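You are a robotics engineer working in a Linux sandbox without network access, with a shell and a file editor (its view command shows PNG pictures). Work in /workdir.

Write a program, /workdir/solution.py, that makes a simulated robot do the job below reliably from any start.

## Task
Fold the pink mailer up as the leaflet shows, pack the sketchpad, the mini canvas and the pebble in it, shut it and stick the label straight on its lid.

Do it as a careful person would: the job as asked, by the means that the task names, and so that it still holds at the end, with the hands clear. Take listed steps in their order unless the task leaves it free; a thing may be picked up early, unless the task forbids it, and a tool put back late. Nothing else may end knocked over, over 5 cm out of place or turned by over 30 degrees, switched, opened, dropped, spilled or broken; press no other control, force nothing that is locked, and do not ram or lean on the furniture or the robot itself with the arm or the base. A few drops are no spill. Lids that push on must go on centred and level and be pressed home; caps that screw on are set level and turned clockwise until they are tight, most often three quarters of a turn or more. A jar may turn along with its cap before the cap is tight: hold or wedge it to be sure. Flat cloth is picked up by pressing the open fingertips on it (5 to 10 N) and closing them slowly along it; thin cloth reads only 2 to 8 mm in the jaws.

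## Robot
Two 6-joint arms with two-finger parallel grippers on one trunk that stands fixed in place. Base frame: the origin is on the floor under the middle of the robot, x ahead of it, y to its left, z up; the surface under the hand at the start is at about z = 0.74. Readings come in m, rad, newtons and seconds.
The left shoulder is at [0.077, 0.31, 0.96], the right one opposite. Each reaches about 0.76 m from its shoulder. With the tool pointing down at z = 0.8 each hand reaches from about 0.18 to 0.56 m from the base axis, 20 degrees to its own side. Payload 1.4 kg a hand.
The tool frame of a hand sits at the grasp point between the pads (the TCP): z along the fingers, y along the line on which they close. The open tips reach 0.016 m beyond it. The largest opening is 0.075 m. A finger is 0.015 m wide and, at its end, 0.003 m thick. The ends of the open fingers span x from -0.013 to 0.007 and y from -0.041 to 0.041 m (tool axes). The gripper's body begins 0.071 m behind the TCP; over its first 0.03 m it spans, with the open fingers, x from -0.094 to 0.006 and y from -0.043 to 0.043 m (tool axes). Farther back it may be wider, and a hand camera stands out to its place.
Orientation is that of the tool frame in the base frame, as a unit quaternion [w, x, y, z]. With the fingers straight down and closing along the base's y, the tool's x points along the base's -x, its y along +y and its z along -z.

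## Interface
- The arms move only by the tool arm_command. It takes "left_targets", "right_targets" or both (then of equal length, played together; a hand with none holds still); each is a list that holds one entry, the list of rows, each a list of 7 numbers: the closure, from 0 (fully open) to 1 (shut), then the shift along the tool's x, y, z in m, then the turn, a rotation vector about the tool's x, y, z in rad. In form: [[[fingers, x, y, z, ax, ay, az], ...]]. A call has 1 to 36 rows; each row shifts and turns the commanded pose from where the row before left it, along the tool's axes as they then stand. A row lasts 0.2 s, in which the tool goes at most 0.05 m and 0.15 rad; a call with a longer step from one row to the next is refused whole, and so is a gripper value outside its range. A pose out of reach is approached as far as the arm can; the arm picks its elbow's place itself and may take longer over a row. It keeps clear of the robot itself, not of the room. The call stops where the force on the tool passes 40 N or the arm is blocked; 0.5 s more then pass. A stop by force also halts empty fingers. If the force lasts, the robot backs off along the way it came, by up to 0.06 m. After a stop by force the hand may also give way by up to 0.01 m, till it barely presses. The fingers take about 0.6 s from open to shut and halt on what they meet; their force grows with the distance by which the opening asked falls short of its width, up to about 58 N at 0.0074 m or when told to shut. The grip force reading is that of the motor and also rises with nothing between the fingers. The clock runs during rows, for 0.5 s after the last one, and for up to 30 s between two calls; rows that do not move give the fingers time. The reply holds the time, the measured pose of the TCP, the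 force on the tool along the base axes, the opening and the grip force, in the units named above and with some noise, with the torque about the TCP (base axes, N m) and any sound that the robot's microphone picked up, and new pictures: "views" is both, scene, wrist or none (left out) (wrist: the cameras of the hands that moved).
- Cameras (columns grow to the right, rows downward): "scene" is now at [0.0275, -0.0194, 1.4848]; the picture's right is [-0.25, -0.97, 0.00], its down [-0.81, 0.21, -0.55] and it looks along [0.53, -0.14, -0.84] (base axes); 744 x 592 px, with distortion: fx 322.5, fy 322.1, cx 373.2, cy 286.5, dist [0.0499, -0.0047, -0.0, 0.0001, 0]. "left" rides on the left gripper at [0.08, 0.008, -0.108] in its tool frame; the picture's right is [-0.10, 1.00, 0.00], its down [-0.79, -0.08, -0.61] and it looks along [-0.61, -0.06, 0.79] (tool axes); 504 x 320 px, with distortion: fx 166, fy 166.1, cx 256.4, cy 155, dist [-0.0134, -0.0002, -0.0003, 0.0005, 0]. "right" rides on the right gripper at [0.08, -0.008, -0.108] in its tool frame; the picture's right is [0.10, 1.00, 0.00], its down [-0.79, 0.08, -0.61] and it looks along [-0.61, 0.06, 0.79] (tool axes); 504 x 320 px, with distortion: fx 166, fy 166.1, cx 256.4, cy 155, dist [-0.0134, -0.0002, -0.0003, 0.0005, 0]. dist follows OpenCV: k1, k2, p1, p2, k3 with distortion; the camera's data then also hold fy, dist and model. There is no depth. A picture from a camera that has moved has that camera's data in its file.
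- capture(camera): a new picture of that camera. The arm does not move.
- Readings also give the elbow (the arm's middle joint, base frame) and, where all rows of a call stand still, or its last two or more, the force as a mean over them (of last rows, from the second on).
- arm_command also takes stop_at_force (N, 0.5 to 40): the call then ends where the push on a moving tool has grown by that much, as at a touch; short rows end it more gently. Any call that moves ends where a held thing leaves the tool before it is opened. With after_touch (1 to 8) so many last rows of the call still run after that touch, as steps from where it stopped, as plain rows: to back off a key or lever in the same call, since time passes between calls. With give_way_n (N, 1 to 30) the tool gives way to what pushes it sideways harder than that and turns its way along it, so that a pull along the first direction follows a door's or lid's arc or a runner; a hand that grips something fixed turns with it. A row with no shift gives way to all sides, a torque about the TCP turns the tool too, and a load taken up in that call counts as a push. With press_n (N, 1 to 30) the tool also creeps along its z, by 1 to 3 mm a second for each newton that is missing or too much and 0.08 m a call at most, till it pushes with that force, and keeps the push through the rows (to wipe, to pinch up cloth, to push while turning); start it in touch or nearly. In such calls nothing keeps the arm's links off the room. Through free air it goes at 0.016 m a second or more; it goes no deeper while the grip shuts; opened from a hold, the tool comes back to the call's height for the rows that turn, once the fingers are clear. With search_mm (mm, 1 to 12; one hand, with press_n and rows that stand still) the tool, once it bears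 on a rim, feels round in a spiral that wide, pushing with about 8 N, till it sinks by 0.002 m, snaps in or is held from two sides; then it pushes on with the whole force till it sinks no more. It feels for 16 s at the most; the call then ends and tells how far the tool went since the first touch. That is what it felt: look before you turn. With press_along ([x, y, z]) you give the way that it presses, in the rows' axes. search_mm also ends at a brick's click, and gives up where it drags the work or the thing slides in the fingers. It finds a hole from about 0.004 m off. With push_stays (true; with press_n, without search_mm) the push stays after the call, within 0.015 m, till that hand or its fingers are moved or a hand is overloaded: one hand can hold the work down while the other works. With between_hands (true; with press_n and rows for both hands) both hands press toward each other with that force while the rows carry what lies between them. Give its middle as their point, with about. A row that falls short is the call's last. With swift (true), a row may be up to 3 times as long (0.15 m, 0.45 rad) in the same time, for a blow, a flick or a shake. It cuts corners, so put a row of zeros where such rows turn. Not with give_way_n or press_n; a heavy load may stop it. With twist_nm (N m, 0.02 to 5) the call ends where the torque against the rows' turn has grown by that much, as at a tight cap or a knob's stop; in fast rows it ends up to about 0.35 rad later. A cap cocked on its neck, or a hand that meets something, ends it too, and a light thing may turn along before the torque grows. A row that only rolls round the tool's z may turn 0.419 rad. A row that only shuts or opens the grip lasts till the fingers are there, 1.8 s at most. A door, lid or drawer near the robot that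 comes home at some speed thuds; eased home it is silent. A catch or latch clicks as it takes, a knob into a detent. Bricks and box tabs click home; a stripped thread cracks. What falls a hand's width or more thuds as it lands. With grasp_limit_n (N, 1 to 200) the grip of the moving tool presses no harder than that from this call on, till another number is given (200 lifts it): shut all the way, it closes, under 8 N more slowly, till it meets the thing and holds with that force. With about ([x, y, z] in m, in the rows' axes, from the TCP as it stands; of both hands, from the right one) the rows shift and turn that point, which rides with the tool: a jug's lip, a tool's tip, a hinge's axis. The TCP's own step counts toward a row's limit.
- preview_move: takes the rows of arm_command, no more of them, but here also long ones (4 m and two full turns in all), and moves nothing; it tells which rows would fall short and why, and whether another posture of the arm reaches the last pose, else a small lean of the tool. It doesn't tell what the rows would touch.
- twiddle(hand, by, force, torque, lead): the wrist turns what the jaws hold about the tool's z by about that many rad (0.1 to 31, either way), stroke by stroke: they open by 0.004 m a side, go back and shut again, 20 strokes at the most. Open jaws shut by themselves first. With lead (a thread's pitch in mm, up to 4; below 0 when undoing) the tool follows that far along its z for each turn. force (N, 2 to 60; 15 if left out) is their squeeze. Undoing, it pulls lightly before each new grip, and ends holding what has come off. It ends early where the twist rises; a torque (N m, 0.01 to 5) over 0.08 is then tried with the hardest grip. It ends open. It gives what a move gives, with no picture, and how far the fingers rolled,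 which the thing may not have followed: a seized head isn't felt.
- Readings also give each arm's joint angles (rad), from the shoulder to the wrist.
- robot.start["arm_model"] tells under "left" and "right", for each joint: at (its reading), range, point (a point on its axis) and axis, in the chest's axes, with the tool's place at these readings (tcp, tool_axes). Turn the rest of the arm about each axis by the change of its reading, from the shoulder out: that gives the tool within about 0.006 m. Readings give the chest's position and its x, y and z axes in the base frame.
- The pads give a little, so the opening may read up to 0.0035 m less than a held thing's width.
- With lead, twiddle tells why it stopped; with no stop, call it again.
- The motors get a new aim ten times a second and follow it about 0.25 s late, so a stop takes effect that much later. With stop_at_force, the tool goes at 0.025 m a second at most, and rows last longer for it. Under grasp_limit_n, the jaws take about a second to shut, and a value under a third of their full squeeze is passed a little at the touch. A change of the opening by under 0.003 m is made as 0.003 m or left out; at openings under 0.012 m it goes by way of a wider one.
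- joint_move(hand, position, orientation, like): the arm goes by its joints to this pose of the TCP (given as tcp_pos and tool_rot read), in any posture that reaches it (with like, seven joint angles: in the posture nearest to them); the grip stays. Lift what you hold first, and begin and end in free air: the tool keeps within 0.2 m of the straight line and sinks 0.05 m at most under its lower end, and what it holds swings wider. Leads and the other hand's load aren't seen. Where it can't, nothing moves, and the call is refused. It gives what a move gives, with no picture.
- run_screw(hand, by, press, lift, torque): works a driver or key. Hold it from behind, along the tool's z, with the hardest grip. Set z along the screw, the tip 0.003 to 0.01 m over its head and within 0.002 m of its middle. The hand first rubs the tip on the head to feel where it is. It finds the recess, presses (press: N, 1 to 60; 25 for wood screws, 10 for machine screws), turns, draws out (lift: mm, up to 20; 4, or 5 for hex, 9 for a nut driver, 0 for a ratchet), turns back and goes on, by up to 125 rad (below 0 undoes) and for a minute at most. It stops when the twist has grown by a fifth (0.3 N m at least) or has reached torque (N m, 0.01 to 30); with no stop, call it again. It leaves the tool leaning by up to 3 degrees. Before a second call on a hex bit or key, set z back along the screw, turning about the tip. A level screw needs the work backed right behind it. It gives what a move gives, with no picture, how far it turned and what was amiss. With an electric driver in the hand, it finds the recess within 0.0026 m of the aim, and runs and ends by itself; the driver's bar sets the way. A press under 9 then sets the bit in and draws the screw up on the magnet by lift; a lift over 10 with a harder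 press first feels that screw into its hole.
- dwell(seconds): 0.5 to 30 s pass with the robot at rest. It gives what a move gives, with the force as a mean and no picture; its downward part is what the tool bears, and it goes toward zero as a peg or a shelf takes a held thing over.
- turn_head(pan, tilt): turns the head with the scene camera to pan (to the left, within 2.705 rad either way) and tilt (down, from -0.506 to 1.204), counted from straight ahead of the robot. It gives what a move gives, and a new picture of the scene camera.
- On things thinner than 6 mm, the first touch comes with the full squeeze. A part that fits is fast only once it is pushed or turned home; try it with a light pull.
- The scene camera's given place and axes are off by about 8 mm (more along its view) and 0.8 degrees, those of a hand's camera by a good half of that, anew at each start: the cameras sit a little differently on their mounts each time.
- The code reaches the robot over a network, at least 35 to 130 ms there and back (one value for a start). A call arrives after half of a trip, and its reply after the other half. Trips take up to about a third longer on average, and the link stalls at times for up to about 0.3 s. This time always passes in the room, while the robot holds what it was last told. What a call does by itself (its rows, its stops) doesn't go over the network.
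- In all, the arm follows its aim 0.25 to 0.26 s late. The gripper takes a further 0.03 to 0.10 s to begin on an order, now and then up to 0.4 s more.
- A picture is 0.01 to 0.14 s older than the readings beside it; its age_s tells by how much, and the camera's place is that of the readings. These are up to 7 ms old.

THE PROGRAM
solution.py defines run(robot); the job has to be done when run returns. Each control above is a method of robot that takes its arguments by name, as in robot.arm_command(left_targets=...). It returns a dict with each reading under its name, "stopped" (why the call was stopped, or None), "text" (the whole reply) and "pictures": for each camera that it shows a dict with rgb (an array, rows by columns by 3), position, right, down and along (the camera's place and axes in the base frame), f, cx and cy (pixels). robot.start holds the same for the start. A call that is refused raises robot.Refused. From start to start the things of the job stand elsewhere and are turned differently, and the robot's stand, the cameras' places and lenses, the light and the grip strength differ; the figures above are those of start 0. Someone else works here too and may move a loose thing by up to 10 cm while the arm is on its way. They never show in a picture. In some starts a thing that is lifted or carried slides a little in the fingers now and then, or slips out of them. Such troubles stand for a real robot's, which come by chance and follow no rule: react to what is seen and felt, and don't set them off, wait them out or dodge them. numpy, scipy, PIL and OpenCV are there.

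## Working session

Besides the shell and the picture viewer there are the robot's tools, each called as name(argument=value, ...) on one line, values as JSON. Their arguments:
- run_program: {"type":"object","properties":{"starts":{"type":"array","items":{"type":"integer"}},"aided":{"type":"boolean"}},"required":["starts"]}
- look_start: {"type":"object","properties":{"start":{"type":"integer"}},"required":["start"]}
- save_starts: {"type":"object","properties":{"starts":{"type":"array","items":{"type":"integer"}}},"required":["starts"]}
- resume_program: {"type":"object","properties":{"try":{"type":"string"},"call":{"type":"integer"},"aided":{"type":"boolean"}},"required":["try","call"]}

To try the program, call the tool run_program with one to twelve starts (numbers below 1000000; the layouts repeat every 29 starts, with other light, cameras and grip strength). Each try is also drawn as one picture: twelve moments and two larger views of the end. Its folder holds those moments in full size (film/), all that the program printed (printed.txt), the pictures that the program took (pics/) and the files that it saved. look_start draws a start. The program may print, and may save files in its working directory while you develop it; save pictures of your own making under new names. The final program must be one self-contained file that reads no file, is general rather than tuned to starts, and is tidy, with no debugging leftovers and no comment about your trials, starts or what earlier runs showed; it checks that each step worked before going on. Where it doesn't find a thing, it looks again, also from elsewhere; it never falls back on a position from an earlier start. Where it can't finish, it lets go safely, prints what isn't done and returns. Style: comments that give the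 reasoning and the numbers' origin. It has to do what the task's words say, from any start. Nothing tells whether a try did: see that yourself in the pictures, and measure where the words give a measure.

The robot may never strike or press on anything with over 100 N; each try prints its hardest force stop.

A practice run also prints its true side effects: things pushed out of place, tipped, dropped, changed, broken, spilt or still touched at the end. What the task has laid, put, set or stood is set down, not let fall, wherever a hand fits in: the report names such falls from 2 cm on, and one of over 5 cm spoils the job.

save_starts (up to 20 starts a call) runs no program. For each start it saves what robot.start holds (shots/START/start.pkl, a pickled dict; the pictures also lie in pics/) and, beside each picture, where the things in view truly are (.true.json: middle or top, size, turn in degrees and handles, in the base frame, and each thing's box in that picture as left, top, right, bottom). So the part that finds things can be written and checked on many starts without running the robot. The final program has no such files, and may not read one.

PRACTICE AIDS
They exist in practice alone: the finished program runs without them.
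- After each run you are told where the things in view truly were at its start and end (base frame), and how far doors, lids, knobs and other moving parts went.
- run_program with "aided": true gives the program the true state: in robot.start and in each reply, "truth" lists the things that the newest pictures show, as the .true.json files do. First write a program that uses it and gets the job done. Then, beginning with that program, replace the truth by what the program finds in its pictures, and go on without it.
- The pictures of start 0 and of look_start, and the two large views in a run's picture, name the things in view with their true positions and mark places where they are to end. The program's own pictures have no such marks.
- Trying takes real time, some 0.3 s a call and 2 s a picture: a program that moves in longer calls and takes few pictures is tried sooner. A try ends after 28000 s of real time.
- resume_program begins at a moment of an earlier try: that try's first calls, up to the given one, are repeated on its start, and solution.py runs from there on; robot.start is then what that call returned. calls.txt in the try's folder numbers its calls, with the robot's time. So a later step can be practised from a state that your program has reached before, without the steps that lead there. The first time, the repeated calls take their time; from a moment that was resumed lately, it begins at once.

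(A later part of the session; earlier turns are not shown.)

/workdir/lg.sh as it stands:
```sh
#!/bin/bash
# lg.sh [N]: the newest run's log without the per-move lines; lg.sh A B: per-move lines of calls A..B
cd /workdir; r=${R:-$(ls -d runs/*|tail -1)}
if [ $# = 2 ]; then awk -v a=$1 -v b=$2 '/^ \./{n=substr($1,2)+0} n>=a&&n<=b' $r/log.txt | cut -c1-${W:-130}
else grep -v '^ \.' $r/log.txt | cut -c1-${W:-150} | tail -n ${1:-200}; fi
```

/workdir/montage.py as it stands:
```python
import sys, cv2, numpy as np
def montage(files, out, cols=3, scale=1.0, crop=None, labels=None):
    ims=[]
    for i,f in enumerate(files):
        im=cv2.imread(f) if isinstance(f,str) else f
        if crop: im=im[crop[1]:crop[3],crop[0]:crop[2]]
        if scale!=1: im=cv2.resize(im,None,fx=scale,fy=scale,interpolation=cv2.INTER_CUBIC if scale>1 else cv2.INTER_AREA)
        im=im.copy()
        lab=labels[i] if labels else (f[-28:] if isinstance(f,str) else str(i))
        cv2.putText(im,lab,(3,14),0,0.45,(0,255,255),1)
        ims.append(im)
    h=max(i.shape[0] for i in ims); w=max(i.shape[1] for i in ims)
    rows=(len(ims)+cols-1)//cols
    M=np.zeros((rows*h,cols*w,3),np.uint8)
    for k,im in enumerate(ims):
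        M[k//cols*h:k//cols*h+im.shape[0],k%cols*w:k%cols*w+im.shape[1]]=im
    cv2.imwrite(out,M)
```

```bash
cd /workdir && cat src/label.py src/model.py
```

```text
# ---------------------------------------------------------------------------------------------------------- the label
#
# The label's frame has Y along its long side, pointing into the feeder. Its first 24 mm stand out over the feeder's lip.

LABEL_ON_LID = np.array([.02, 0, .0655])     # as the leaflet shows it: right of the lid's middle, its long side along Y


def at_label(label, heading, camera, tilt, gap=0, back=0, up=0, **pace):
    """The waypoint with the jaws across the label's faces, 12 mm in from its edge.

    The fingers head so many degrees to the left of its Y and dip by tilt; the camera is on their left (1) or right (-1).
    """
    ahead = np.array([-sin(heading), cos(heading), 0])
    R = axes(ahead * cos(tilt) - UP * sin(tilt), camera * cross(UP, ahead))
    return Way(label @ pose(R, np.array([.019 * sin(heading), -.0305, up]) - back * ahead), TIP, gap, **pace)


def levelled(T):
    """The pose turned the shortest way till its Z points up."""
    axis = cross(T[:3, 2], UP)
    return pose(rot(axis / max(length(axis), 1e-9) * math.acos(min(1., T[2, 2]))) @ T[:3, :3], T[:3, 3])


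def peel(G, arm, heading, camera, tilt):
    def W(*jaws_and_offsets, pull=0, **pace):
        return at_label(G.desk.things['label'] @ pose(p=[0, -pull, 0]), heading, camera, tilt, *jaws_and_offsets, **pace)

    # The arm's errors change with its posture, so the label is looked at with the hand as it will be for the grip.
    G.jump(arm, W(.03, .035, .09 - tilt / 500, wait=1))
    if not G.rehearsing and not FAKE:
        top = find(take_picture(G, arm)[0], 'label', G.desk.things['label'], .035, 15, rise=.006)
        if top is None:
            raise Trouble('the label is not on its feeder')
        G.desk.note('label', top)
    G.desk.heed(but=('label',))
    G.need(hand_gap(W(.03, .035).tcp, .03, G.box.points()), .005, .025, 'the mailer')
    G.move(arm, W(.03, .035, .003, wait=1))
    G.move(arm, G.trimmed(arm, W(.03, speed=.06)))
    G.say('at label', arm)  #dev
    G.clasp(arm, 0, SQUEEZE)
    G.move(arm, W(up=.006, pull=.015, speed=.03), W(up=.02, pull=.07, speed=.05), W(up=.05, pull=.07))
    arm.load = .08


def on_label(G, arm, lean, X, up, gap=0, **pace):
    """The waypoint for the other hand's fingertips on the label's place, X to the right of its middle."""
    return way(G.box.frame, LABEL_ON_LID + [X, 0, up], (arm.s, 0, 0), (arm.s * lean, 0), gap=gap, **pace)


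def lay(G, arm, heading, camera, flip, tilt, lean):
    """Lowers the label on the lid, its far end first. The other hand first sees how it hangs, and then holds it down."""
    other, turn, shift = G.other(arm), flip, np.zeros(3)

    def W(up, gap=0, back=0, **pace):
        return at_label(G.box.frame @ pose(spin(turn), LABEL_ON_LID + shift), heading, camera, tilt, gap, back, up, **pace)

    G.jump(arm, W(.065, wait=1))
    G.jump(other, on_label(G, other, lean, other.s * (lean - 25) / 500 + .035, .11, wait=1))
    for _ in range(0 if G.rehearsing or FAKE else 2):
        # The label runs on from the pads and sags by some 7 degrees. Laid flat about the pads, it should be in its place.
        expected = arm.tcp @ inv(at_label(np.eye(4), heading, camera, -7).tcp)
        picture = take_picture(G, other)
        seen = find(picture[0], 'label', expected, .03, 22, rise=.006, tilt=.12)
        if seen is None:
            arm.load = 0
            raise Trouble('the label is not in the jaws')
        sight(G, other, .002, picture=picture)
        seen = other.tcp @ inv(picture[1]) @ seen
        pads = apply(arm.tcp, TIP)
        flat = inv(G.box.frame) @ levelled(pose(seen[:3, :3], pads)) @ pose(p=(seen[:3, 3] - pads) @ seen[:3, :3])
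        more = -wrap(heading_of(flat), 180)
        turn += more
        # The hand turns about the label's place, and takes the label's error round with it.
        shift[:2] = (spin(more) @ (shift + LABEL_ON_LID - flat[:3, 3]))[:2]
        trace_label(G, flat, seen)  #dev
        G.move(arm, W(.065, speed=.08, wait=1))
    G.move(arm, W(.03, speed=.05), W(.008, speed=.03))
    # The fingertips press a little way from the pads, on the part of the label that is lying.
    away = G.box.frame[:3, :3] @ spin(turn) @ [0, .012, 0]

    def P(up, **pace):
        w = on_label(G, other, lean, .008, up, **pace)
        w.tip[:3, 3] += away
        return w

    G.move(other, P(.04), P(.012), P(0, speed=.03), P(0, push=downward(8)))
    G.clasp(arm, .012)
    arm.load = 0
    G.desk.forget('label')
    G.move(arm, W(.012, .012, .04, speed=.03), W(.06, .012, .07))
    G.move(other, P(.005), P(.05))


def smooth(G, arm, lean):
    """Presses the label on all over, with both fingertips at once, and then sees where it is."""
    G.jump(arm, on_label(G, arm, lean, 0, .06, .024, wait=1))
    for gap, places in ((.024, (0, .02, -.02)), (.064, (-.02, 0, .02))):
        G.move(arm, *[on_label(G, arm, lean, X, up, gap, push=downward(force), speed=.06)
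                      for X in places for up, force in ((.01, 0), (0, 10), (.01, 0))])
    G.move(arm, on_label(G, arm, lean, .02, .11, OPEN, wait=1))
    look(G, arm, .006, {'lid': 3})
    if not G.rehearsing and not FAKE:
        seen = find(take_picture(G, arm)[0], 'label', G.box.frame @ pose(p=LABEL_ON_LID), .05)
        if seen is None:
            raise Trouble('the label is not on the lid')
        seen = inv(G.box.frame) @ seen
        print(f'the label is {1000 * length(seen[:2, 3] - LABEL_ON_LID[:2]):.0f} mm from its place and turned by '
              f'{wrap(heading_of(seen), 180):.0f} degrees')
    G.labelled = True


def label_grips(G):
    """The grips by which the label could be drawn off its feeder if the mailer were out of the way, with their ease."""
    def peel_freely(G, *grip):
        G.box.place = np.array([1, 0, 0])
        for arm in G.arms:
            G.park(arm)
        peel(G, *grip)

    grips = {}
    for grip in itertools.product(G.arms, range(-120, 121, 15), (-1, 1)):
        ease, tilt = max((G.ease_of(peel_freely, *grip, tilt) * weight, tilt) for tilt, weight in ((15, 1), (24, .8)))
        grips[(*grip, tilt)] = ease
    return {grip: ease for grip, ease in grips.items() if ease > .25 * max(grips.values())}


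def peel_and_lay(G, arm, heading, camera, tilt):
    peel(G, arm, heading, camera, tilt)
    G.do(lay, [(arm, heading, camera, flip, dip, lean) for lean in (25, 42) for dip in (20, 27, 35) for flip in (0, 180)])


def label_box(G, grips):
    G.do(peel_and_lay, grips, [abs(grip[1]) / 200 - math.log2(ease) for grip, ease in grips.items()])


def press_label(G):
    G.do(smooth, [(arm, lean) for lean in (25, 42) for arm in G.arms[::-1]])


def shut_for_label(G):
    """A shut box offers no grip, so it is shut at a place where the label can be laid on it as well."""
    def shut_and_label(G):
        shut_box(G)
        if grips:
            label_box(G, grips)

    G.release(*G.arms)
    grips = label_grips(G) if 'label' in G.desk.things else {}
    make_room(G, (.39, -.11, -105), shut_and_label)
    shut_box(G)


# -------------------------------------------------------------------------------------------------------- the mailer

TABLE = .74
CARD, SIDE_WALL = .003, .0098                # the latter is the outer wall, the ears and the inner wall
WALL = {-1: 'front', 1: 'back'}


def ear(t, s):
    return WALL[t] + ' ear', s


def panels():
    """The flat blank in mm, as measured in close pictures of it.

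    name: (parent, a point of the crease, the way the panel extends from it, its cut edges as chains of points)
    The base has an angle too: the lid's weight rocks it up about its back crease when the back wall is part way up.
    """
    def mirrored(chain):
        return [(-x, y) for x, y in chain[::-1]]

    def corners(*points):
        return [[p] for p in points]

    front = [(90, -122)] + [(10 * cos(a), -122 + 10 * sin(a)) for a in (0, 30, 60)]
    tuck = [(77.5, 236.6)] + [(57.5 + 20 * cos(a), 275 + 20 * sin(a)) for a in (0, 22.5, 45, 67.5, 90)]
    blank = {'base': (None, (0, 59), (0, -1), corners((93.1, -59), (93.1, 59), (-93.1, 59), (-93.1, -59))),
             'front': ('base', (0, -59), (0, -1), [[(90, -59)], front + [(0, -112)] + mirrored(front), [(-90, -59)]]),
             'back': ('base', (0, 59), (0, 1), corners((90, 59), (90, 121.5), (-90, 121.5), (-90, 59))),
             'lid': ('back', (0, 121.5), (0, 1), corners((82, 121.5), (82, 236.6), (-82, 236.6), (-82, 121.5))),
             'tuck': ('lid', (0, 236.6), (0, 1), [tuck + mirrored(tuck)])}
    back_ear = [(90, 61), (145.7, 61), (145.7, 104), (122, 120), (90, 120)]
    wing = [(82, 125), (100, 133), (117, 146), (130, 160), (137, 174), (137, 212), (82, 230)]
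    for s in (-1, 1):
        for name, parent, x, chains in [
                ('front ear', 'front', 90, [[(x, -y) for x, y in back_ear]]),
                ('back ear', 'back', 90, [back_ear]),
                ('outer', 'base', 93.1, [[(93.1, -60.5), (156.3, -60.5)], [(156.3, 60.5), (93.1, 60.5)]]),
                ('top', ('outer', s), 156.3, corners((156.3, -60.5), (163.1, -56), (163.1, 56), (156.3, 60.5))),
                ('inner', ('top', s), 163.1, [[(163.1, -56), (225.2, -54), (225.2, 54), (163.1, 56)]]),
                ('wing', 'lid', 82, [wing])]:
            blank[name, s] = parent, (s * x, 0), (s, 0), [[(s * px, py) for px, py in chain] for chain in chains]
    return blank


PANELS = panels()
NAMES = list(PANELS)
OUTLINES = [np.vstack(chains) / 1000 for *_, chains in PANELS.values()]
SLOTS = [[(s * x, t * y) for x, y in ((85, 20), (85, 44), (88.5, 44), (88.5, 20), (85, 20))]
         for s in (-1, 1) for t in (-1, 1)]


def inside(points, outline):
    """Which of the points lie within the polygon (by counting crossings)."""
    a, b = outline, np.roll(outline, 1, axis=0)
    x, y = points[:, :1], points[:, 1:2]
    passes = (a[:, 1] > y) != (b[:, 1] > y)
    return (passes & (x < a[:, 0] + (y - a[:, 1]) * (b[:, 0] - a[:, 0]) / (b[:, 1] - a[:, 1] + 1e-12))).sum(1) % 2 == 1


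def around(outline, step):
    """Points along a polygon, at most a step apart."""
    return np.vstack([np.linspace(a, b, 1 + int(length(b - a) / step), endpoint=False)
                      for a, b in zip(outline, np.roll(outline, -1, axis=0))])


def spread_over(outline, step):
    """Points on a polygon's rim and within it, with z = 0."""
    lines = [np.arange(low + step, high - step / 2, step) for low, high in zip(outline.min(axis=0), outline.max(axis=0))]
    grid = np.dstack(np.meshgrid(*lines)).reshape(-1, 2)
    return np.pad(np.vstack([around(outline, step), grid[inside(grid, outline)]]), ((0, 0), (0, 1)))


def rectangle(width, depth):
    return np.array([(1, 1), (-1, 1), (-1, -1), (1, -1)]) * [width / 2, depth / 2]


SURFACES = [spread_over(outline, .018) for outline in OUTLINES]


def panel_poses(angles):
    """The pose of each panel's middle plane in the mailer's frame, for the creases' angles in the order of NAMES."""
    poses = {}
    for (name, (parent, point, outward, _)), angle in zip(PANELS.items(), angles):
        R = rot(math.radians(angle) * np.array([outward[1], -outward[0], 0.]))
        p = np.array([*point, 0]) / 1000
        poses[name] = poses.get(parent, pose(p=[0, 0, CARD / 2])) @ pose(R, p - R @ p)
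    return np.array(list(poses.values()))


def card_points(angles):
    return np.vstack([apply(T, points) for T, points in zip(panel_poses(angles), SURFACES)])


def on_table(x, y, yaw):
    return pose(spin(yaw), [x, y, TABLE])


def place_of(T):
    return np.array([T[0, 3], T[1, 3], heading_of(T)])


def rolled(angle, s):
    return angle['outer', s] > 75


def rest_after(bend):
    """Where a crease springs back to: it is elastic up to 23 degrees and keeps two thirds of what goes beyond."""
    return max(0, .68 * (bend - 23))


class Mailer:
    """What is known of the mailer: its place (x, y, heading of its X) and the angles of its creases."""

    def __init__(self, place):
        self.place, self.angle, self.locked = np.array(place, float), dict.fromkeys(NAMES, 0.), ()
        self.loose, self.guesses = {}, [{}]

    @property
    def frame(self):
        return on_table(*self.place)

    def bend(self, angles):
        self.angle = {**self.angle, **angles}

    def expect(self, loose, *guesses):
        """Notes which angles the coming move puts in doubt, and how it may leave them: as it should, or otherwise."""
        self.loose, self.guesses = loose, [*guesses, {name: self.angle[name] for name in loose}]

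    def points(self, frame=None):
        return apply(self.frame if frame is None else frame, card_points(tuple(self.angle.values())))
```

```bash
cd /workdir && for s in 35 44; do echo "=== $s"; R=runs/082_start$s W=150 ./lg.sh 300 | awk '/folding the tuck/{p=1} p' | head -75; done
```

```text
=== 35
== folding the tuck flap | call 396 t 797 real 1024 [415 -90 -123]
> hold_there -35 (0.44 -0.18 -80) ease 1.00 a joint ends 
look399 r  253/17 dm[0 -3 1] d[1 -5 -2] h[0 0 -0]0.0 lid=-1(-1) Lt=90(82) Rw=-1(-1)
> fold_tuck L -1 0 108 ease 0.94 a joint ends 
> from_there 45 0.04 
look406 l  231/42 dm[-2 -6 -0] d[-7 -6 1] h[-1 -1 -0]0.6 lid=-2 tuck=1 Lt=90(82) Lw=-1(0)
tuck Lt=82 lid=3 tuck=96 dm[4 6 -2] 
== folding the wings | call 418 t 840 real 1094 [431 -182 -79]
> hold_there -35 (0.395 -0.11 -81) 
> fold_wing L -1 40 20 
ROUTE left 424 -11 mm 4
look428 l  168/9 dm[2 -3 0] d[4 0 -1] h[-1 -0 1]0.2 lid=-1(1) Lt=90(82) Lw=-1(0)
pinched Lt=82 Lw=168 tuck=36 dm[2 4 -3] 
look435 l  179/10 dm[4 -4 -1] d[0 2 -1] h[0 0 -0]0.1 lid=2 Lt=90(82) Lw=94(94)
== folding the wings | call 435 t 867 real 1152 [400 -111 -83]
> hold_there -42 (0.385 -0.1 -103) ease 0.77 the trunk 
look442 l  231/37 dm[2 -2 1] d[-1 2 1] h[-1 0 -1]0.5 lid=1(0) Lt=90(82) Lw=93(94)
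> fold_wing R 1 40 12 
look449 r  148/6 dm[-4 -2 -0] d[-7 3 -2] h[-0 0 -0]0.2 lid=0(0) Li=90(98) Rw=-2(-1)
pinched Li=98 Lt=83 Rw=170 tuck=33 dm[2 2 -1] 
look455 r  169/15 dm[-3 -4 -0] d[-1 -2 -1] h[-0 -0 0]0.2 lid=-1(-1) Li=90(98) Rw=91(90)
== shutting the lid | call 455 t 905 real 1207 [379 -99 -105]
> bring_there (0.379 -0.099 -105) ease 0.42 other things 
> break_lid R 0 25 
look461 r  126/31 dm[3 -0 1] d[4 4 0] h[1 0 1]0.1 lid=-2(-1) tuck=45(37) Lt=90(83) Lw=93(94) Rw=91(90)
entry Li=97 Lt=83 lid=9 tuck=92 dm[-3 0 -1] 
broken Lt=83 lid=40 tuck=83 dm[-3 0 -1] 
look467 r  110/6 dm[0 -1 0] d[11 -3 -2] h[0 0 0]0.1 lid=19(18) tuck=52(51) Lt=90(83)
> shut_lid R 0 25 
look469 r  114/7 dm[-1 0 0] d[-1 1 0] h[0 -0 0]0.1 lid=18(18) tuck=51(51) Lt=90(83) Lw=93(94) Rw=91(90)
look471 r  132/21 dm[3 -0 0] d[10 -1 0] h[-1 1 -2]0.8 lid=38(38) tuck=89(90) Lt=90(83)
look473 r  123/16 dm[0 1 -0] d[10 -3 -0] h[0 1 0]0.2 lid=52(51) tuck=87(87) Lt=90(83)
look475 r  120/10 dm[-2 2 -0] d[12 -4 0] h[-0 0 -0]0.1 lid=65(63) tuck=71(70) Lt=90(83)
shutting the lid: the tuck flap has slipped from the jaws
== looking round | call 475 t 953 real 1275 [425 -106 -107]
look479 s  214/17 dm[3 -2 -1] d[-4 3 3] h[-0 -0 0]0.0 lid=33 tuck=45(53)
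> overview R 0.381 -0.237 -20 
look481 r  125/30 dm[2 -1 -1] d[-1 1 -0] h[-1 -2 1]0.4 tuck=45(53) Lt=90(83)
look482 r  170/21 dm[2 -1 -0] d[-0 0 0] h[-0 -0 0]0.1 lid=32(31) tuck=53(53) Lt=90(83)
== shutting the lid | call 482 t 968 real 1294 [430 -116 -104]
> bring_there (0.43 -0.116 -104) ease 0.42 other things 
> shut_lid R 0 33 
look484 r  118/4 dm[1 1 -0] d[-1 2 0] h[0 -0 -0]0.1 lid=31(31) tuck=53(53) Lt=90(83) Lw=90(94) Rw=90(90)
look486 r  128/18 dm[2 3 0] d[15 -3 1] h[-0 0 -0]0.2 lid=59(58) tuck=73(73) Lt=90(83)
shutting the lid: the tuck flap has slipped from the jaws
== looking round | call 486 t 987 real 1317 [444 -116 -104]
look490 s  195/20 dm[3 -3 -1] d[-5 3 0] h[0 -0 0]0.0 lid=35 tuck=46(53)
> overview R 0.395 -0.242 -20 
look492 r  127/23 dm[3 -2 -1] d[-1 0 -0] h[-0 -0 -0]0.1 tuck=46(53) Lt=90(83)
look493 r  182/21 dm[1 -2 1] d[-1 0 1] h[-0 -0 0]0.1 lid=32(33) tuck=56(53) Lt=90(83)
== shutting the lid | call 493 t 1002 real 1333 [443 -121 -102]
> bring_there (0.443 -0.121 -102) ease 0.42 out of reach 
> shut_lid R 0 15 
look495 r  123/3 dm[2 1 -0] d[1 2 -1] h[0 0 -0]0.1 lid=32(33) tuck=54(53) Lt=90(83) Lw=90(94) Rw=90(90)
look497 r  120/18 dm[1 1 0] d[16 -3 0] h[0 1 0]0.1 lid=60(59) tuck=72(71) Lt=90(83)
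shutting the lid: the tuck flap has slipped from the jaws
== looking round | call 497 t 1022 real 1357 [460 -122 -103]
look501 s  193/17 dm[3 -3 -0] d[7 -2 1] h[-0 -0 0]0.0 lid=33 tuck=68(53)
> overview R 0.412 -0.247 -20 
look503 r  184/34 dm[3 -1 0] d[0 1 0] h[0 -1 -0]0.5 tuck=68(53) Lt=90(83)
look504 r  231/20 dm[2 -1 0] d[-0 -0 0] h[0 -0 0]0.1 lid=33(32) tuck=54(53) Lt=90(83)
== shutting the lid | call 504 t 1037 real 1373 [461 -125 -102]
> bring_there (0.461 -0.125 -102) ease 0.22 other things 
> bring_there (0.461 -0.125 -102) ease 0.22 other things 
> shut_lid R 0.025 25 
look506 r  147/7 dm[1 1 0] d[-1 2 0] h[0 0 -0]0.3 lid=32(32) tuck=54(53) Lt=90(83) Lw=90(94) Rw=89(89)
look508 r  136/40 dm[2 0 1] d[12 -2 1] h[-0 0 0]0.2 lid=58(59) tuck=73(72)
shutting the lid: the tuck flap has slipped from the jaws
== looking round | call 508 t 1075 real 1432 [473 -125 -100]
=== 44
== folding the tuck flap | call 448 t 871 real 1181 [322 -190 -168]
> bring_there (0.42 -0.27 -89) ease 0.40 out of reach 
> carry L -1 -44 (0.42 -0.27 -89) ease 0.40 out of reach 
look451 l  237/14 dm[1 -2 1] d[3 -1 1] h[-1 -0 0]0.1 lid=-2(-1) Lw=-2(0)
> hold_there -35 (0.419 -0.271 -89.5) 
look461 r  266/15 dm[-2 -1 0] d[-1 0 -0] h[0 0 0]0.2 lid=-2(-1) Rw=-2(-1)
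> fold_tuck L -1 0 115 
> from_there 45 0.04 
look466 l  218/37 dm[-3 -6 -0] d[-1 -3 -0] h[0 -0 -1]0.3 lid=-2 tuck=-3 Lw=-2(0)
tuck Lt=85 Ri=94 tuck=106 dm[5 5 -2] 
== folding the wings | call 478 t 937 real 1287 [417 -274 -90]
> hold_there -35 (0.417 -0.274 -90.2) 
> fold_wing L -1 82 6 
look483 l  193/24 dm[-1 -4 0] d[3 0 -0] h[-2 -1 1]0.3 lid=0(1) Lw=-1(0)
pinched Lt=85 Lw=166 Ri=94 tuck=48 dm[-1 5 1] 
look489 l  131/14 dm[-0 -4 -0] d[-1 1 0] h[0 0 0]0.1 lid=0 Lw=63(88)
== folding the wings | call 489 t 960 real 1333 [419 -272 -90]
> hold_there -35 (0.419 -0.272 -90.3) 
> fold_wing L -1 82 12 
look494 l  129/13 dm[-3 -6 -0] d[-2 -2 0] h[-0 0 -0]0.1 lid=0 Lw=62(88)
pinched Lt=85 Lw=168 Ri=94 tuck=36 dm[3 6 0] 
look500 l  126/17 dm[-1 -4 1] d[1 2 1] h[-0 -0 0]0.1 lid=-2 Lw=89(93)
== folding the wings | call 500 t 978 real 1366 [419 -272 -89]
> hold_there -42 (0.385 -0.22 -112) ease 0.33 a joint ends 
look507 l  227/19 dm[4 -1 1] d[5 3 -0] h[1 -0 2]0.4 lid=-2(-1) Lw=89(93)
> fold_wing R 1 40 8 ease 0.98 a joint ends 
look516 r  138/14 dm[-3 -2 -0] d[-7 1 -1] h[-1 1 1]0.2 lid=-1(-1) Rw=-2(-1)
pinched Li=95 Lt=85 Rw=166 dm[3 3 0] 
look522 r  150/20 dm[-3 -3 -0] d[0 -1 -0] h[-0 -0 0]0.1 lid=-1 Rw=93(87)
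== shutting the lid | call 522 t 1023 real 1426 [378 -224 -113]
> bring_there (0.41 -0.23 -105) ease 0.71 the lid 
> carry L -1 -38 (0.41 -0.23 -105) 
look528 l  201/40 dm[1 -2 -0] d[2 1 0] h[-0 -0 -1]0.2 lid=-2(-1) Lw=89(92)
> break_lid R 0 33 ease 0.75 a joint ends 
look536 r  81/5 dm[-1 -0 1] d[-3 1 0] h[-0 -0 0]0.1 lid=-2(-0) tuck=45(42) Lw=89(88) Rw=92(87)
entry Lt=85 Rt=86 Rw=87 lid=9 tuck=96 dm[1 0 -1] 
broken Lt=85 Rt=86 Rw=88 lid=42 tuck=82 dm[1 0 -1] 
look542 r  103/10 dm[-2 -2 1] d[13 -3 -1] h[-0 0 -0]0.0 lid=19(20) tuck=56(54)
> shut_lid R 0 25 
look544 r  115/7 dm[-2 -1 1] d[-0 2 0] h[-0 0 -0]0.0 lid=18(20) tuck=56(54) Lw=89(88) Rw=92(87)
look546 r  117/24 dm[-2 -2 0] d[7 -5 -1] h[-0 0 -0]0.3 lid=36(36) tuck=94(93)
look548 r  123/16 dm[-1 -2 1] d[7 -0 -1] h[-0 -0 -0]0.1 lid=49(49) tuck=100(100)
look550 r  119/9 dm[-1 -2 0] d[5 -2 -0] h[-0 -0 -0]0.1 lid=60(60) tuck=95(95)
shutting the lid: the tuck flap would land outside
== looking round | call 550 t 1085 real 1494 [437 -239 -108]
look554 s  178/9 dm[-2 -3 -1] d[6 1 6] h[0 -0 0]0.0 lid=30(32) tuck=57(56)
> overview R 0.386 -0.369 -20 ease 0.99 a joint ends 
look556 r  126/35 dm[-2 -2 -0] d[-0 1 0] h[0 -1 0]0.3 
look557 r  163/19 dm[-2 -2 1] d[-1 0 2] h[-0 -0 0]0.1 lid=29(32) tuck=60(56)
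== shutting the lid | call 557 t 1099 real 1512 [436 -248 -104]
> bring_there (0.436 -0.248 -104) ease 0.46 the other arm 
> shut_lid R 0 33 
look559 r  107/2 dm[2 -0 0] d[4 2 -1] h[-0 0 -0]0.1 lid=30(32) tuck=58(56) Lw=90(88) Rw=89(87)
look561 r  123/22 dm[1 -0 0] d[10 -3 0] h[-0 0 0]0.2 lid=56(56) tuck=78(78)
shutting the lid: the tuck flap has slipped from the jaws
== looking round | call 561 t 1137 real 1575 [450 -249 -105]
look565 s  175/9 dm[-1 -4 -0] d[3 1 4] h[0 -0 0]0.0 lid=32(32) tuck=47(56)
> overview R 0.398 -0.374 0 
look567 r  203/49 dm[-1 -4 -0] d[-0 -0 0] h[0 0 -0]0.2 tuck=47(56)
look568 r  255/12 dm[-1 -3 0] d[0 0 0] h[-0 -0 0]0.1 lid=30(32) tuck=59(56)
== shutting the lid | call 568 t 1150 real 1601 [448 -253 -104]
> bring_there (0.448 -0.253 -104) ease 0.71 the trunk 
> shut_lid R 0 15 
look570 r  120/3 dm[0 -0 -0] d[1 3 -0] h[0 0 -0]0.0 lid=31(32) tuck=58(56) Lw=90(88) Rw=89(87)
look572 r  120/22 dm[-1 -0 1] d[8 -3 -0] h[-0 0 -0]0.1 lid=56(56) tuck=79(78)
shutting the lid: the tuck flap has slipped from the jaws
== looking round | call 572 t 1179 real 1645 [457 -253 -104]
look576 s  180/8 dm[-1 -3 0] d[2 -1 -0] h[0 -0 -0]0.0 lid=32(32) tuck=47(56)
> overview R 0.407 -0.376 0 
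look578 r  200/48 dm[-1 -3 1] d[-0 0 0] h[0 -0 -0]0.1 tuck=48(56)
look579 r  251/12 dm[-1 -2 1] d[0 0 0] h[-0 -0 0]0.1 lid=31(32) tuck=59(56)
== shutting the lid | call 579 t 1193 real 1663 [457 -255 -104]
> bring_there (0.457 -0.255 -104) ease 0.71 the other arm 
> shut_lid R 0.025 25 
look581 r  142/5 dm[-1 0 1] d[0 3 -0] h[0 0 -0]0.1 lid=31(32) tuck=58(56) Lw=90(88) Rw=89(87)
```

```bash
cd /workdir && for s in 29 31 32 34 36 37 38 43 45; do echo "=== $s"; R=runs/082_start$s W=110 ./lg.sh 300 | awk '/break_lid/{p=1} /laying the label/{p=0} p' | grep -E '^(look|entry|broken|in |> (shut|break))' | sed -E 's/ h\[[^]]*\][0-9.]+//; s/ [0-9]+\/[0-9]+ dm\[[^]]*\]//; s/ [LR][tiw]=[-0-9()]+//g' | tr '\n' ';'; echo; done
```

```text
=== 29
> break_lid R 0 25 ;look385 r  d[1 2 0] lid=-1(-1) tuck=42(39);entry tuck=98 dm[-4 -0 -0] ;broken lid=34 tuck=98 dm[-3 -0 -0] ;look391 r  d[7 -1 -0] lid=16(15) tuck=57(56);> shut_lid R 0 25 ;look393 r  d[-1 2 0] lid=16(15) tuck=57(56);look395 r  d[5 -4 -0] lid=32(30) tuck=97(97);look397 r  d[1 0 -0] lid=45(43) tuck=108(109);look399 r  d[-0 1 0] lid=56(54) tuck=115(115);in lid=69 tuck=108 dm[3 -3 0] ;look403 r  d[2 -1 -1] lid=90(91) tuck=90(88);
=== 31
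> break_lid R 0 25 ;look500 r  d[7 -0 -0] lid=-1(-1) tuck=37(34);entry tuck=91 dm[-4 0 0] ;broken lid=39 tuck=84 dm[-4 0 0] ;look506 r  d[11 -2 -2] lid=18(18) tuck=50(48);> shut_lid R 0 25 ;look508 r  d[1 -1 -0] lid=18(18) tuck=49(48);look510 r  d[6 -3 -1] lid=34(34) tuck=91(90);look513 r  d[2 1 -0] lid=44(43) tuck=107(107);look516 r  d[-1 1 -0] lid=54(54) tuck=120(120);in lid=70 tuck=112 dm[-1 -0 1] ;look520 r  d[2 -0 -0] lid=90(91) tuck=90(88);
=== 32
> break_lid R 0 25 ;look474 r  d[2 3 0] lid=-1(-1) tuck=41(38);entry tuck=95 dm[-2 -1 -0] ;broken lid=38 tuck=88 dm[-2 -1 -0] ;look480 r  d[11 -1 -1] lid=19(17) tuck=53(54);> shut_lid R 0 25 ;look482 r  d[0 2 -0] lid=19(17) tuck=53(54);look484 r  d[6 -2 -0] lid=34(33) tuck=94(95);look486 r  d[-1 1 -0] lid=45(44) tuck=109(110);look488 r  d[-1 0 0] lid=56(55) tuck=118(118);in lid=69 tuck=112 dm[3 -3 -0] ;look492 r  d[1 0 -1] lid=89(91) tuck=90(88);
=== 34
> break_lid R 0 25 ;look398 r  d[0 3 0] lid=-1(-1) tuck=43(41);entry tuck=98 dm[-3 -1 -0] ;broken lid=38 tuck=92 dm[-3 -1 -0] ;look404 r  d[12 -1 -1] lid=18(16) tuck=56(55);> shut_lid R 0 25 ;look406 r  d[-0 2 -0] lid=18(16) tuck=56(55);look408 r  d[9 -3 -0] lid=34(33) tuck=96(96);look410 r  d[2 -0 -0] lid=48(46) tuck=105(106);look412 r  d[0 0 0] lid=58(57) tuck=109(109);in lid=70 tuck=103 dm[3 -3 1] ;look417 r  d[6 -2 -0] lid=90(91) tuck=90(88);
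=== 36
> break_lid R 0 25 ;look396 r  d[2 4 0] lid=-1(-1) tuck=43(42);entry tuck=100 dm[1 -1 -0] ;broken lid=35 tuck=96 dm[1 -1 -0] ;look402 r  d[8 -1 -1] lid=17(16) tuck=58(57);> shut_lid R 0 25 ;look404 r  d[-1 2 0] lid=17(16) tuck=58(57);look406 r  d[3 -3 -1] lid=32(31) tuck=103(103);look408 r  d[2 1 -0] lid=43(43) tuck=109(110);look410 r  d[-0 1 -0] lid=53(52) tuck=117(118);in lid=67 tuck=113 dm[1 -4 -1] ;look414 r  d[1 -2 -0] lid=90(91) tuck=90(88);
=== 37
> break_lid R 0 25 ;look411 r  d[1 4 0] lid=-1(-1) tuck=41(39);entry tuck=99 dm[-0 -2 0] ;broken lid=34 tuck=98 dm[-0 -2 0] ;look417 r  d[0 -2 -0] lid=15(15) tuck=55(56);> shut_lid R 0 25 ;look419 r  d[-1 2 0] lid=15(15) tuck=55(56);look421 r  d[6 -3 -1] lid=30(30) tuck=96(96);look423 r  d[2 1 -0] lid=46(46) tuck=103(104);look425 r  d[2 0 -0] lid=56(56) tuck=110(110);in lid=69 tuck=103 dm[1 -3 1] ;look429 r  d[2 -0 -0] lid=90(91) tuck=90(88);
=== 38
> break_lid R 0 25 ;look419 r  d[3 -0 -0] lid=0(-1) tuck=42(40);entry tuck=98 dm[-6 -1 0] ;broken lid=31 dm[-6 -1 0] ;look425 r  d[-3 -2 -0] lid=15(13) tuck=59(58);> shut_lid R 0 25 ;look427 r  d[1 2 -0] lid=14(13) tuck=57(58);look429 r  d[3 -3 -0] lid=25(24) tuck=105(104);look431 r  d[-1 4 0] lid=40(39) tuck=121(120);look433 r  d[1 1 -0] lid=54(52) tuck=120(120);in lid=68 tuck=110 dm[3 -5 0] ;look438 r  d[4 -2 -1] lid=90(91) tuck=90(88);
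=== 43
> break_lid R 0 25 ;look436 r  d[2 3 0] lid=-1(-1) tuck=42(40);entry tuck=101 dm[-0 -3 0] ;broken lid=36 tuck=94 dm[-0 -3 0] ;look442 r  d[0 -1 0] lid=16(16) tuck=56(56);> shut_lid R 0 25 ;look444 r  d[-1 1 0] lid=16(16) tuck=57(56);look446 r  d[6 -4 -1] lid=32(32) tuck=97(96);look448 r  d[3 0 -0] lid=42(41) tuck=112(113);look450 r  d[-1 1 -0] lid=54(53) tuck=117(118);in lid=67 tuck=110 dm[1 -4 1] ;look454 r  d[-0 0 0] lid=90(91) tuck=90(88);
=== 45
> break_lid R 0 33 ;look423 r  d[3 3 -1] lid=-1(0) tuck=41(40);entry lid=9 tuck=96 dm[-0 -2 -1] ;broken lid=41 tuck=84 dm[-0 -2 -1] ;look429 r  d[13 1 0] lid=19(19) tuck=55(54);> shut_lid R 0 25 ;look431 r  d[-0 0 0] lid=19(19) tuck=54(54);look433 r  d[9 -3 -0] lid=36(36) tuck=92(92);look435 r  d[7 0 0] lid=48(48) tuck=96(96);look437 r  d[2 -0 -0] lid=60(59) tuck=103(103);in lid=70 dm[5 -2 -1] ;look442 r  d[2 0 -0] lid=90(91) tuck=90(88);
```

```bash
cd /workdir && R=runs/082_start35 W=120 ./lg.sh 460 475; R=runs/082_start29 W=120 ./lg.sh 300 | grep -n "shut_lid" ; cat lab.py | head -90
```

```text
 .460 r [-0 54 254] e [-0 0 -2] [-0 -0 -0] F [0 -1 -0] g52.4/0 
look461 r  126/31 dm[3 -0 1] d[4 4 0] h[1 0 1]0.1 lid=-2(-1) tuck=45(37) Lt=90(83) Lw=93(94) Rw=91(90)
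 .462 r [1 40 172] e [1 -3 7] [-0 0 -1] F [2 -2 4] g30.9/1 
entry Li=97 Lt=83 lid=9 tuck=92 dm[-3 0 -1] 
 .464 r [-0 -15 145] e [-0 -15 -3] [-3 0 0] F [-0 -1 4] g30.9/1 
broken Lt=83 lid=40 tuck=83 dm[-3 0 -1] 
 .466 r [-1 14 241] e [-1 2 0] [0 0 -0] F [-0 0 0] g51.9/0 
look467 r  110/6 dm[0 -1 0] d[11 -3 -2] h[0 0 0]0.1 lid=19(18) tuck=52(51) Lt=90(83)
> shut_lid R 0 25 
 .468 r [0 -5 244] e [0 0 -0] [-0 -0 -0] F [-0 1 -0] g67.8/0 
look469 r  114/7 dm[-1 0 0] d[-1 1 0] h[0 -0 0]0.1 lid=18(18) tuck=51(51) Lt=90(83) Lw=93(94) Rw=91(90)
 .470 r [0 -2 132] e [0 -2 2] [-1 -0 -0] F [1 -2 3] g53.7/1 
look471 r  132/21 dm[3 -0 0] d[10 -1 0] h[-1 1 -2]0.8 lid=38(38) tuck=89(90) Lt=90(83)
 .472 r [0 -16 122] e [0 -6 -1] [-1 -0 -0] F [-1 -1 3] g39.9/0 
look473 r  123/16 dm[0 1 -0] d[10 -3 -0] h[0 1 0]0.2 lid=52(51) tuck=87(87) Lt=90(83)
 .474 r [1 -29 112] e [1 -4 -2] [-1 -0 -0] F [-0 0 2] g29.4/0 
look475 r  120/10 dm[-2 2 -0] d[12 -4 0] h[-0 0 -0]0.1 lid=65(63) tuck=71(70) Lt=90(83)
shutting the lid: the tuck flap has slipped from the jaws
== looking round | call 475 t 953 real 1275 [425 -106 -107]
149:> shut_lid R 0 25 
"""offline helpers: pictures of runs with their truth"""
import glob,json,pickle,re,sys,time,os
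_d=os.getcwd(); os.makedirs('/tmp/lab',exist_ok=True); os.chdir('/tmp/lab')
exec(compile(''.join(open(f'/workdir/src/{f}.py').read() for f in 'kin model motion sight desk place fold pack shut label main dev'.split() if os.path.exists(f'/workdir/src/{f}.py')),'lab_src','exec'))
os.chdir(_d); print=builtins.print
from montage import montage
np.set_printoptions(precision=2,suppress=True,linewidth=150)
def records(path):
    f=open(path,'rb'); o=[]
    while True:
        try: o.append(pickle.load(f))
        except EOFError: return o
def pic(fn):
    c=json.load(open(fn.replace('.png','.json'))); c['rgb']=cv2.imread(fn)[...,::-1].copy(); return c
def truth(i):
    return {x['name']:x for c in ['scene','left','right'] for x in json.load(open(f'/workdir/shots/{i}/pics/000_{c}.true.json'))['things']}
def rig_at(run,n=None):
    """the rig as it was at a mark of that run"""
    m=[m for m in records(run+'/marks.pkl') if n is None or m['n']<=n][-1]
    G=Rig.__new__(Rig); vars(G).update(m['extra']); G.box=Mailer((0,0,0)); vars(G.box).update(m['box']); G.desk=Desk(); vars(G.desk).update(m['desk'])
    G.arms=G.left,G.right=Arm.__new__(Arm),Arm.__new__(Arm)
    for a,d in zip(G.arms,m['arms']): vars(a).update(d); a.aim=Way(None,TIP,0); vars(a.aim).update(d['aim'])
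    G.robot=type('R',(),dict(tr=m['tr'],n=m['n'],fresh=set()))(); return G
def dry_at(i,name,k=0):
    """the rig at a mark of a dry run"""
    n=[m['n'] for m in records(f'/workdir/dry/{i}/marks.pkl') if m['name'] and name in m['name']][k]
    return rig_at(f'/workdir/dry/{i}',n)
def area(G,work,xs,ys,yaws,clear=False):
    """a map of ease (0-9) or of the first letter of what is in the way"""
    code={'out of reach':'r','a joint ends':'j','the wrist is singular':'w','the trunk':'t','the other arm':'a','the table':'T','other things':'o','the mailer':'m','the card meets things':'c',"the table's edge":'e'}
    if clear: G.desk.clouds={}; G.desk.put('x',[(2,2,2)]); G.desk.outline=np.float32([[0,-1],[0,1],[1,1],[1,-1]])
    for a in G.arms: a.let_go=a.hold=None
    def at(G,p):
        for a in G.arms: G.park(a)
        G.box.place=np.array(p,float); weigh_place(G,G.box.frame); work(G)
    print('yaw '+' '.join(('x=%.2f'%x).ljust(len(ys)) for x in xs),'y',ys[0],ys[-1])
    for yaw in yaws:
        row=[]
        for x in xs:
            s=''
            for y in ys:
                e=G.ease_of(at,(x,y,yaw)); s+=str(min(9,int(e*10))) if e>0 else code.get(G.why,'?')
            row.append(s.ljust(6))
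        print('%4d'%yaw,*row)
def history(run,name,a=0,b=9999):
    """true angle of a panel whenever it changed"""
    o=[];last=None
    for n,_,_,d in records(run+'/rec.pkl'):
        for t in d.get('truth') or []:
            if t['name']=='pink mailer '+name and a<=n<=b and (last is None or abs(t['now']-last)>1.5): last=t['now']; o.append('%d:%.0f'%(n,last))
    return ' '.join(o)
def text(run,n): return ' | '.join(l for l in [r for r in records(run+'/rec.pkl') if r[0]==n][0][3]['text'].split('\n') if not l.startswith(('t:','left_','right_','chest','head')))
def relook(run,n,loose={},guesses=({},),slide=.004,bend={},true=True):
    """repeats the look of call n from the last mark's state (with the true place and angles known before, if true)"""
    G=rig_at(run,n); recs=records(run+'/rec.pkl'); k,name,kw,d=[r for r in recs if r[0]==n][0]
    for m,_,_,r in recs:
        if m<=n:
            for t in r.get('truth') or []: G.robot.tr[t['name']]=t
            for a in G.arms:
                if a.side+'_opening' in r: a.read(r)
    G.robot.fresh={TRUE[t['name'][12:]] for t in d.get('truth') or [] if t['name'][12:] in TRUE}; G.robot.n=n
    cam=kw.get('camera','scene'); fn=sorted(glob.glob(run+'/pics/*_%s.png'%cam))
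    count=sum(cam in r[3]['pictures'] for r in recs if r[0]<=n); p=dict(d['pictures'][cam],rgb=cv2.imread(fn[count-1])[...,::-1].copy())
    G.call=lambda c,**k:{'pictures':{cam:p}}
    if true: G.box.place=true_place(G); G.box.bend(true_angles(G))
    G.box.bend(bend); t=time.time(); sight(G,None if cam=='scene' else G.arms[cam=='right'],slide,loose,guesses); print('   %.1f s'%(time.time()-t)); return G
def blame(G,work,place,clear=False):
    """rehearses without giving up and lists the waypoints' worst eases by source line"""
    import traceback
    if clear: G.desk.clouds={}; G.desk.put('x',[(2,2,2)])
    for a in G.arms: a.let_go=a.hold=None
    out={}; need=Rig.need; weigh=Rig.weigh; cur=[None]
    def n(S,room,least,plenty,why):
        e=(room-least)/(plenty-least); fr=[f for f in traceback.extract_stack() if f.filename=='lab_src' and f.name not in('move','weigh','jump','travel','need','do','ease_of','choose')][-1]
        k=(fr.name,fr.lineno,why)
        if e<.5 and e<out.get(k,(9,))[0]: out[k]=(e,cur[0])
    def w(S,arm,x): cur[0]=arm.side[0]+f3(apply(inv(S.box.frame),x.tip[:3,3])); weigh(S,arm,x)
    Rig.need,Rig.weigh=n,w
    def at(G):
        for a in G.arms: G.park(a)
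        G.box.place=np.array(place,float); weigh_place(G,G.box.frame); work(G)
    try: G.ease_of(at)
    finally: Rig.need,Rig.weigh=need,weigh
    print(place,'; '.join('%s %s %.2f %s'%(k[0],k[2],*v) for k,v in out.items()))
def picture_at(run,n,cam):
    recs=records(run+'/rec.pkl'); fn=sorted(glob.glob(run+'/pics/*_%s.png'%cam))
    return cv2.imread(fn[sum(cam in r[3]['pictures'] for r in recs if r[0]<=n)-1])
def blame(G,work,place,clear=False,below=.5,slack=.35):
    """rehearses the options that would be chosen and lists the worst ease per step and reason (with the balls' indices for the arms)"""
    import traceback
```

```bash
cd /workdir && cat src/place.py
```

```text
# ------------------------------------------------------------------------------------- holding and moving the mailer

PITCHES = (0, -8, 8, -16, 16, -24, -32)      # a hand's lean towards the lid, the likelier ones first


def withdraw(G, arm, gap, back):
    """Takes the push off, opens the jaws to that gap and draws the hand back along its fingers."""
    tcp = arm.aim.tcp
    G.move(arm, way_to(tcp, arm.aim.grip), way_to(tcp, gap), way_to(tcp @ pose(p=-back * UP), gap), squeeze=HARD)


def press(G, arm, force):
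    G.move(arm, Way(arm.aim.tip, arm.aim.at, arm.aim.grip, downward(force)))


def on_wall(t, wall, y, z):
    """Y and Z of an ear's point that is y from its wall and z up it, when that wall is raised by so many degrees."""
    return t * (.059 + z * cos(wall) - y * sin(wall)), CARD / 2 + z * sin(wall) + y * cos(wall)


def on_ear(box, s, t, wall, pitch, up=0, opened=False, **pace):
    """The waypoint for a grip on an ear's middle. Open jaws straddle the ear where it leans at rest."""
    Y, Z = on_wall(t, wall, .036, .036)
    X = .0905 + opened * cos(box.angle[ear(t, s)]) * np.interp(wall, (0, 90), (.046, .034))
    return way(box.frame, [s * X, Y + up * sin(pitch), Z + up * cos(pitch)], FRONT, (0, pitch),
               gap=opened * np.interp(wall, (0, 90), (.05, .032)), **pace)


def confirm_grip(G, arm, what, least=.0006, most=.005):
    if not G.rehearsing and not least < arm.opening < most and not FAKE:
        raise Trouble(what + ' is not in the jaws')


def at_side(box, s, Y, pitch):
    """Makes waypoints for work on a side wall.

    The fingertips are at p and q, each given as (inwards from the wall's crease, up); the push slopes down from inwards.
    """
    def W(p, q, force=0, slope=90, **pace):
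        a, b = ([s * (.0931 - inwards), Y, Z] for inwards, Z in (p, q))
        return pair(box.frame, a, b, FRONT, (0, pitch), push=force * np.array([-s * cos(slope), 0, -sin(slope)]), **pace)
    return W


def card_gap(G, frame):
    return min(.05, cKDTree(G.desk.points).query(G.box.points(frame), distance_upper_bound=.05)[0].min())


def weigh_place(G, frame, relief=0):
    """Rehearses the mailer itself at a place: clear of other things, and with no more than a corner of its base off the table."""
    G.need(card_gap(G, frame), .004 - relief / 8, .025 - relief, 'the card meets things')
    G.need(min(map(G.desk.margin, apply(frame, spread_over(OUTLINES[0], 1)))), -.03, .015, "the table's edge")


def slide(G, arm, place):
    """Slides the mailer, which the hand holds, to a new place. The pads hold it rigidly, so it follows the hand."""
    hand, goal = inv(G.box.frame) @ arm.aim.tip, on_table(*place)
    count = steps(arm.aim.tip, goal @ hand, .04, .2)
    tips = [between(arm.aim.tip, goal @ hand, (k + 1) / count) for k in range(count)]
    if G.rehearsing:
        # Card that lies near other things can't be farther from them as it sets out.
        relief = np.clip(.025 - card_gap(G, G.box.frame), 0, .02)
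        for k, tip in enumerate(tips):
            G.box.place = place_of(tip @ inv(hand))
            weigh_place(G, G.box.frame, relief * (1 - (k + 1) / count))
            G.move(arm, Way(tip, arm.aim.at, arm.aim.grip))
    else:
        press(G, arm, 0)
        before = inv(arm.tcp) @ G.box.frame
        G.move(arm, Way(tips[-1], arm.aim.at, arm.aim.grip, speed=.09, turn=.35))
        G.box.place = place_of(arm.tcp @ before)
        G.doubt[30:, 30:] += np.diag([.004, .004, 2]) ** 2
    G.box.place[2] = place[2] + wrap(G.box.place[2] - place[2])


def drag(G, arm, s, t, pitch, place):
    """Moves the blank by an ear that stands."""
    box, loose = G.box, {ear(t, s): 6, WALL[t]: 3}

    def W(*height_and_jaws, **pace):
        return on_ear(box, s, t, box.angle[WALL[t]] - t * box.angle['base'], pitch, *height_and_jaws, **pace)

    G.jump(arm, W(.06, True, wait=1))
    look(G, arm, .006, loose)
    G.move(arm, W(.03, True), W(0, True, speed=.08), W(wait=1))
    confirm_grip(G, arm, 'the ear')
    slide(G, arm, place)
    G.move(arm, W(0, True), W(.06, True, wait=1))
    look(G, arm, .006, loose)


def on_side(box, s, pitch, Z, gap, **pace):
    """The waypoint astride a rolled side wall, near its front, out of the lid's way."""
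    return at_side(box, s, -.022, pitch)([.0034 + gap / 2, Z], [.0034 - gap / 2, Z], share=.5, **pace)


def side_release(G, arm, s, pitch):
    W = functools.partial(on_side, G.box, s, pitch)
    return lambda: G.move(arm, W(.04, SIDE_WALL, grip=0), W(.04, .03), W(.12, .035))


def hold_side(G, arm, s, pitch):
    W = functools.partial(on_side, G.box, s, pitch)
    if arm.hold == (s, pitch):
        return
    G.release(G.other(arm))
    G.jump(arm, W(.11, .045, wait=1))
    look(G, arm, .008, {'lid': 3, ('wing', s): 3})
    card = G.box.points()
    G.need(hand_gap(W(.04, .02).tcp, .02, card[card[:, 2] > TABLE + .08]), -.003, .006, 'the lid')
    G.move(arm, W(.08, .035), W(.04, .035, speed=.1), W(.04, SIDE_WALL, grip=0, wait=2))
    confirm_grip(G, arm, 'the side wall', .004, .016)
    arm.hold, arm.let_go = (s, pitch), side_release(G, arm, s, pitch)


def carry(G, arm, s, pitch, place):
    hold_side(G, arm, s, pitch)
    slide(G, arm, place)
    G.release(arm)


def remoteness(place, other):
    """How far apart two places of the mailer are; 5 cm count as much as 25 degrees."""
    return length((np.asarray(place) - other) / (.05, .05, 25))


def transfer(G, goal):
    """Brings the mailer to a place, in stages if one grip doesn't reach all the way."""
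    for stage_count in range(3):
        here = G.box.place
        if remoteness(here, goal) < (.4 if stage_count else .1):
            return
        sides = [s for s in WALL if rolled(G.box.angle, s)]
        if sides:
            step, grips = carry, [(G.arms[s > 0], s, pitch) for pitch in (-30, -22, -38, -44) for s in sides]
        else:
            step, grips = drag, [(arm, s, t, pitch) for pitch in (-8, -20, 5) for t in (1, -1) for s in (1, -1)
                                 for arm in G.arms[::-1] if G.box.angle[ear(t, s)] > 55 and (t > 0 or G.box.angle['base'] < 5)]
        stages = [here + np.multiply(share, goal - here) for share in (1, (1, 1, .4), (.4, .4, 1), .5, (1, 0, .5), (0, 1, .5))]
        G.do(step, [(*grip, stage) for stage in stages for grip in grips],
             [2 * (stage is not stages[0]) + .3 * remoteness(stage, goal) + .7 * k / len(grips)
              for stage in stages for k in range(len(grips))])
    G.need(1 - remoteness(G.box.place, goal), 0, .5, 'the mailer can not be brought there')


def places_near(G, wish):
    """Places for the mailer and their costs, which grow with the distance from the wish; staying put saves a move."""
    places = [wish + np.array(d) for d in itertools.product((-.06, -.04, -.02, 0, .02, .04), np.arange(-.24, .07, .03),
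                                                            np.arange(-45, 46, 9))]
    return [G.box.place] + places, np.array([.35 * remoteness(G.box.place, wish) - .4]
                                            + [.35 * remoteness(place, wish) for place in places])


def make_room(G, wish, work):
    """Brings the mailer to the place nearest to the wish that gives room for some work."""
    def work_at(G, place):
        G.box.place = place
        work(G)

    def bring_there(G, place):
        if place is not G.box.place:
            weigh_place(G, on_table(*place))
        G.need(G.ease_of(work_at, place, floor=G.floor) - G.slack, 0, 1, G.why)
        transfer(G, place)

    places, costs = places_near(G, wish)
    best, = G.choose(bring_there, [(place,) for place in places], costs)
    if G.ease_of(bring_there, best) < .3:
        # Where room is scarce, a finer search round that place finds some more.
        shifts = list(itertools.product((0, -.01, .01), (0, -.015, .015), (0, -4.5, 4.5)))[1:]
        best, = G.choose(bring_there, [(best,)] + [(best + shift,) for shift in shifts], [-.5] + [0] * len(shifts))
    transfer(G, best)


def arrange(G, wish, work):
    make_room(G, wish, work)
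    work(G)


def with_holder(G, s, wish, work, pitches=(-35, -42, -28)):
    """The same for work during which the other hand holds the side s; that hand also brings the box there."""
    arm = G.arms[s > 0]

    def hold_there(G, pitch, place):
        hold_side(G, arm, s, pitch)
        if remoteness(place, G.box.place) > .2:
            slide(G, arm, place)
        press(G, arm, 8)
        work(G)

    def hold_it(G):
        G.do(hold_there, [(pitch, G.box.place) for pitch in pitches])

    places, costs = places_near(G, wish)
    try:
        best = G.choose(hold_there, [(pitch, place) for pitch in pitches for place in places],
                        np.concatenate([costs + .25 * k for k in range(len(pitches))]))
    except Trouble:
        return arrange(G, wish, hold_it)
    hold_there(G, *best)
```

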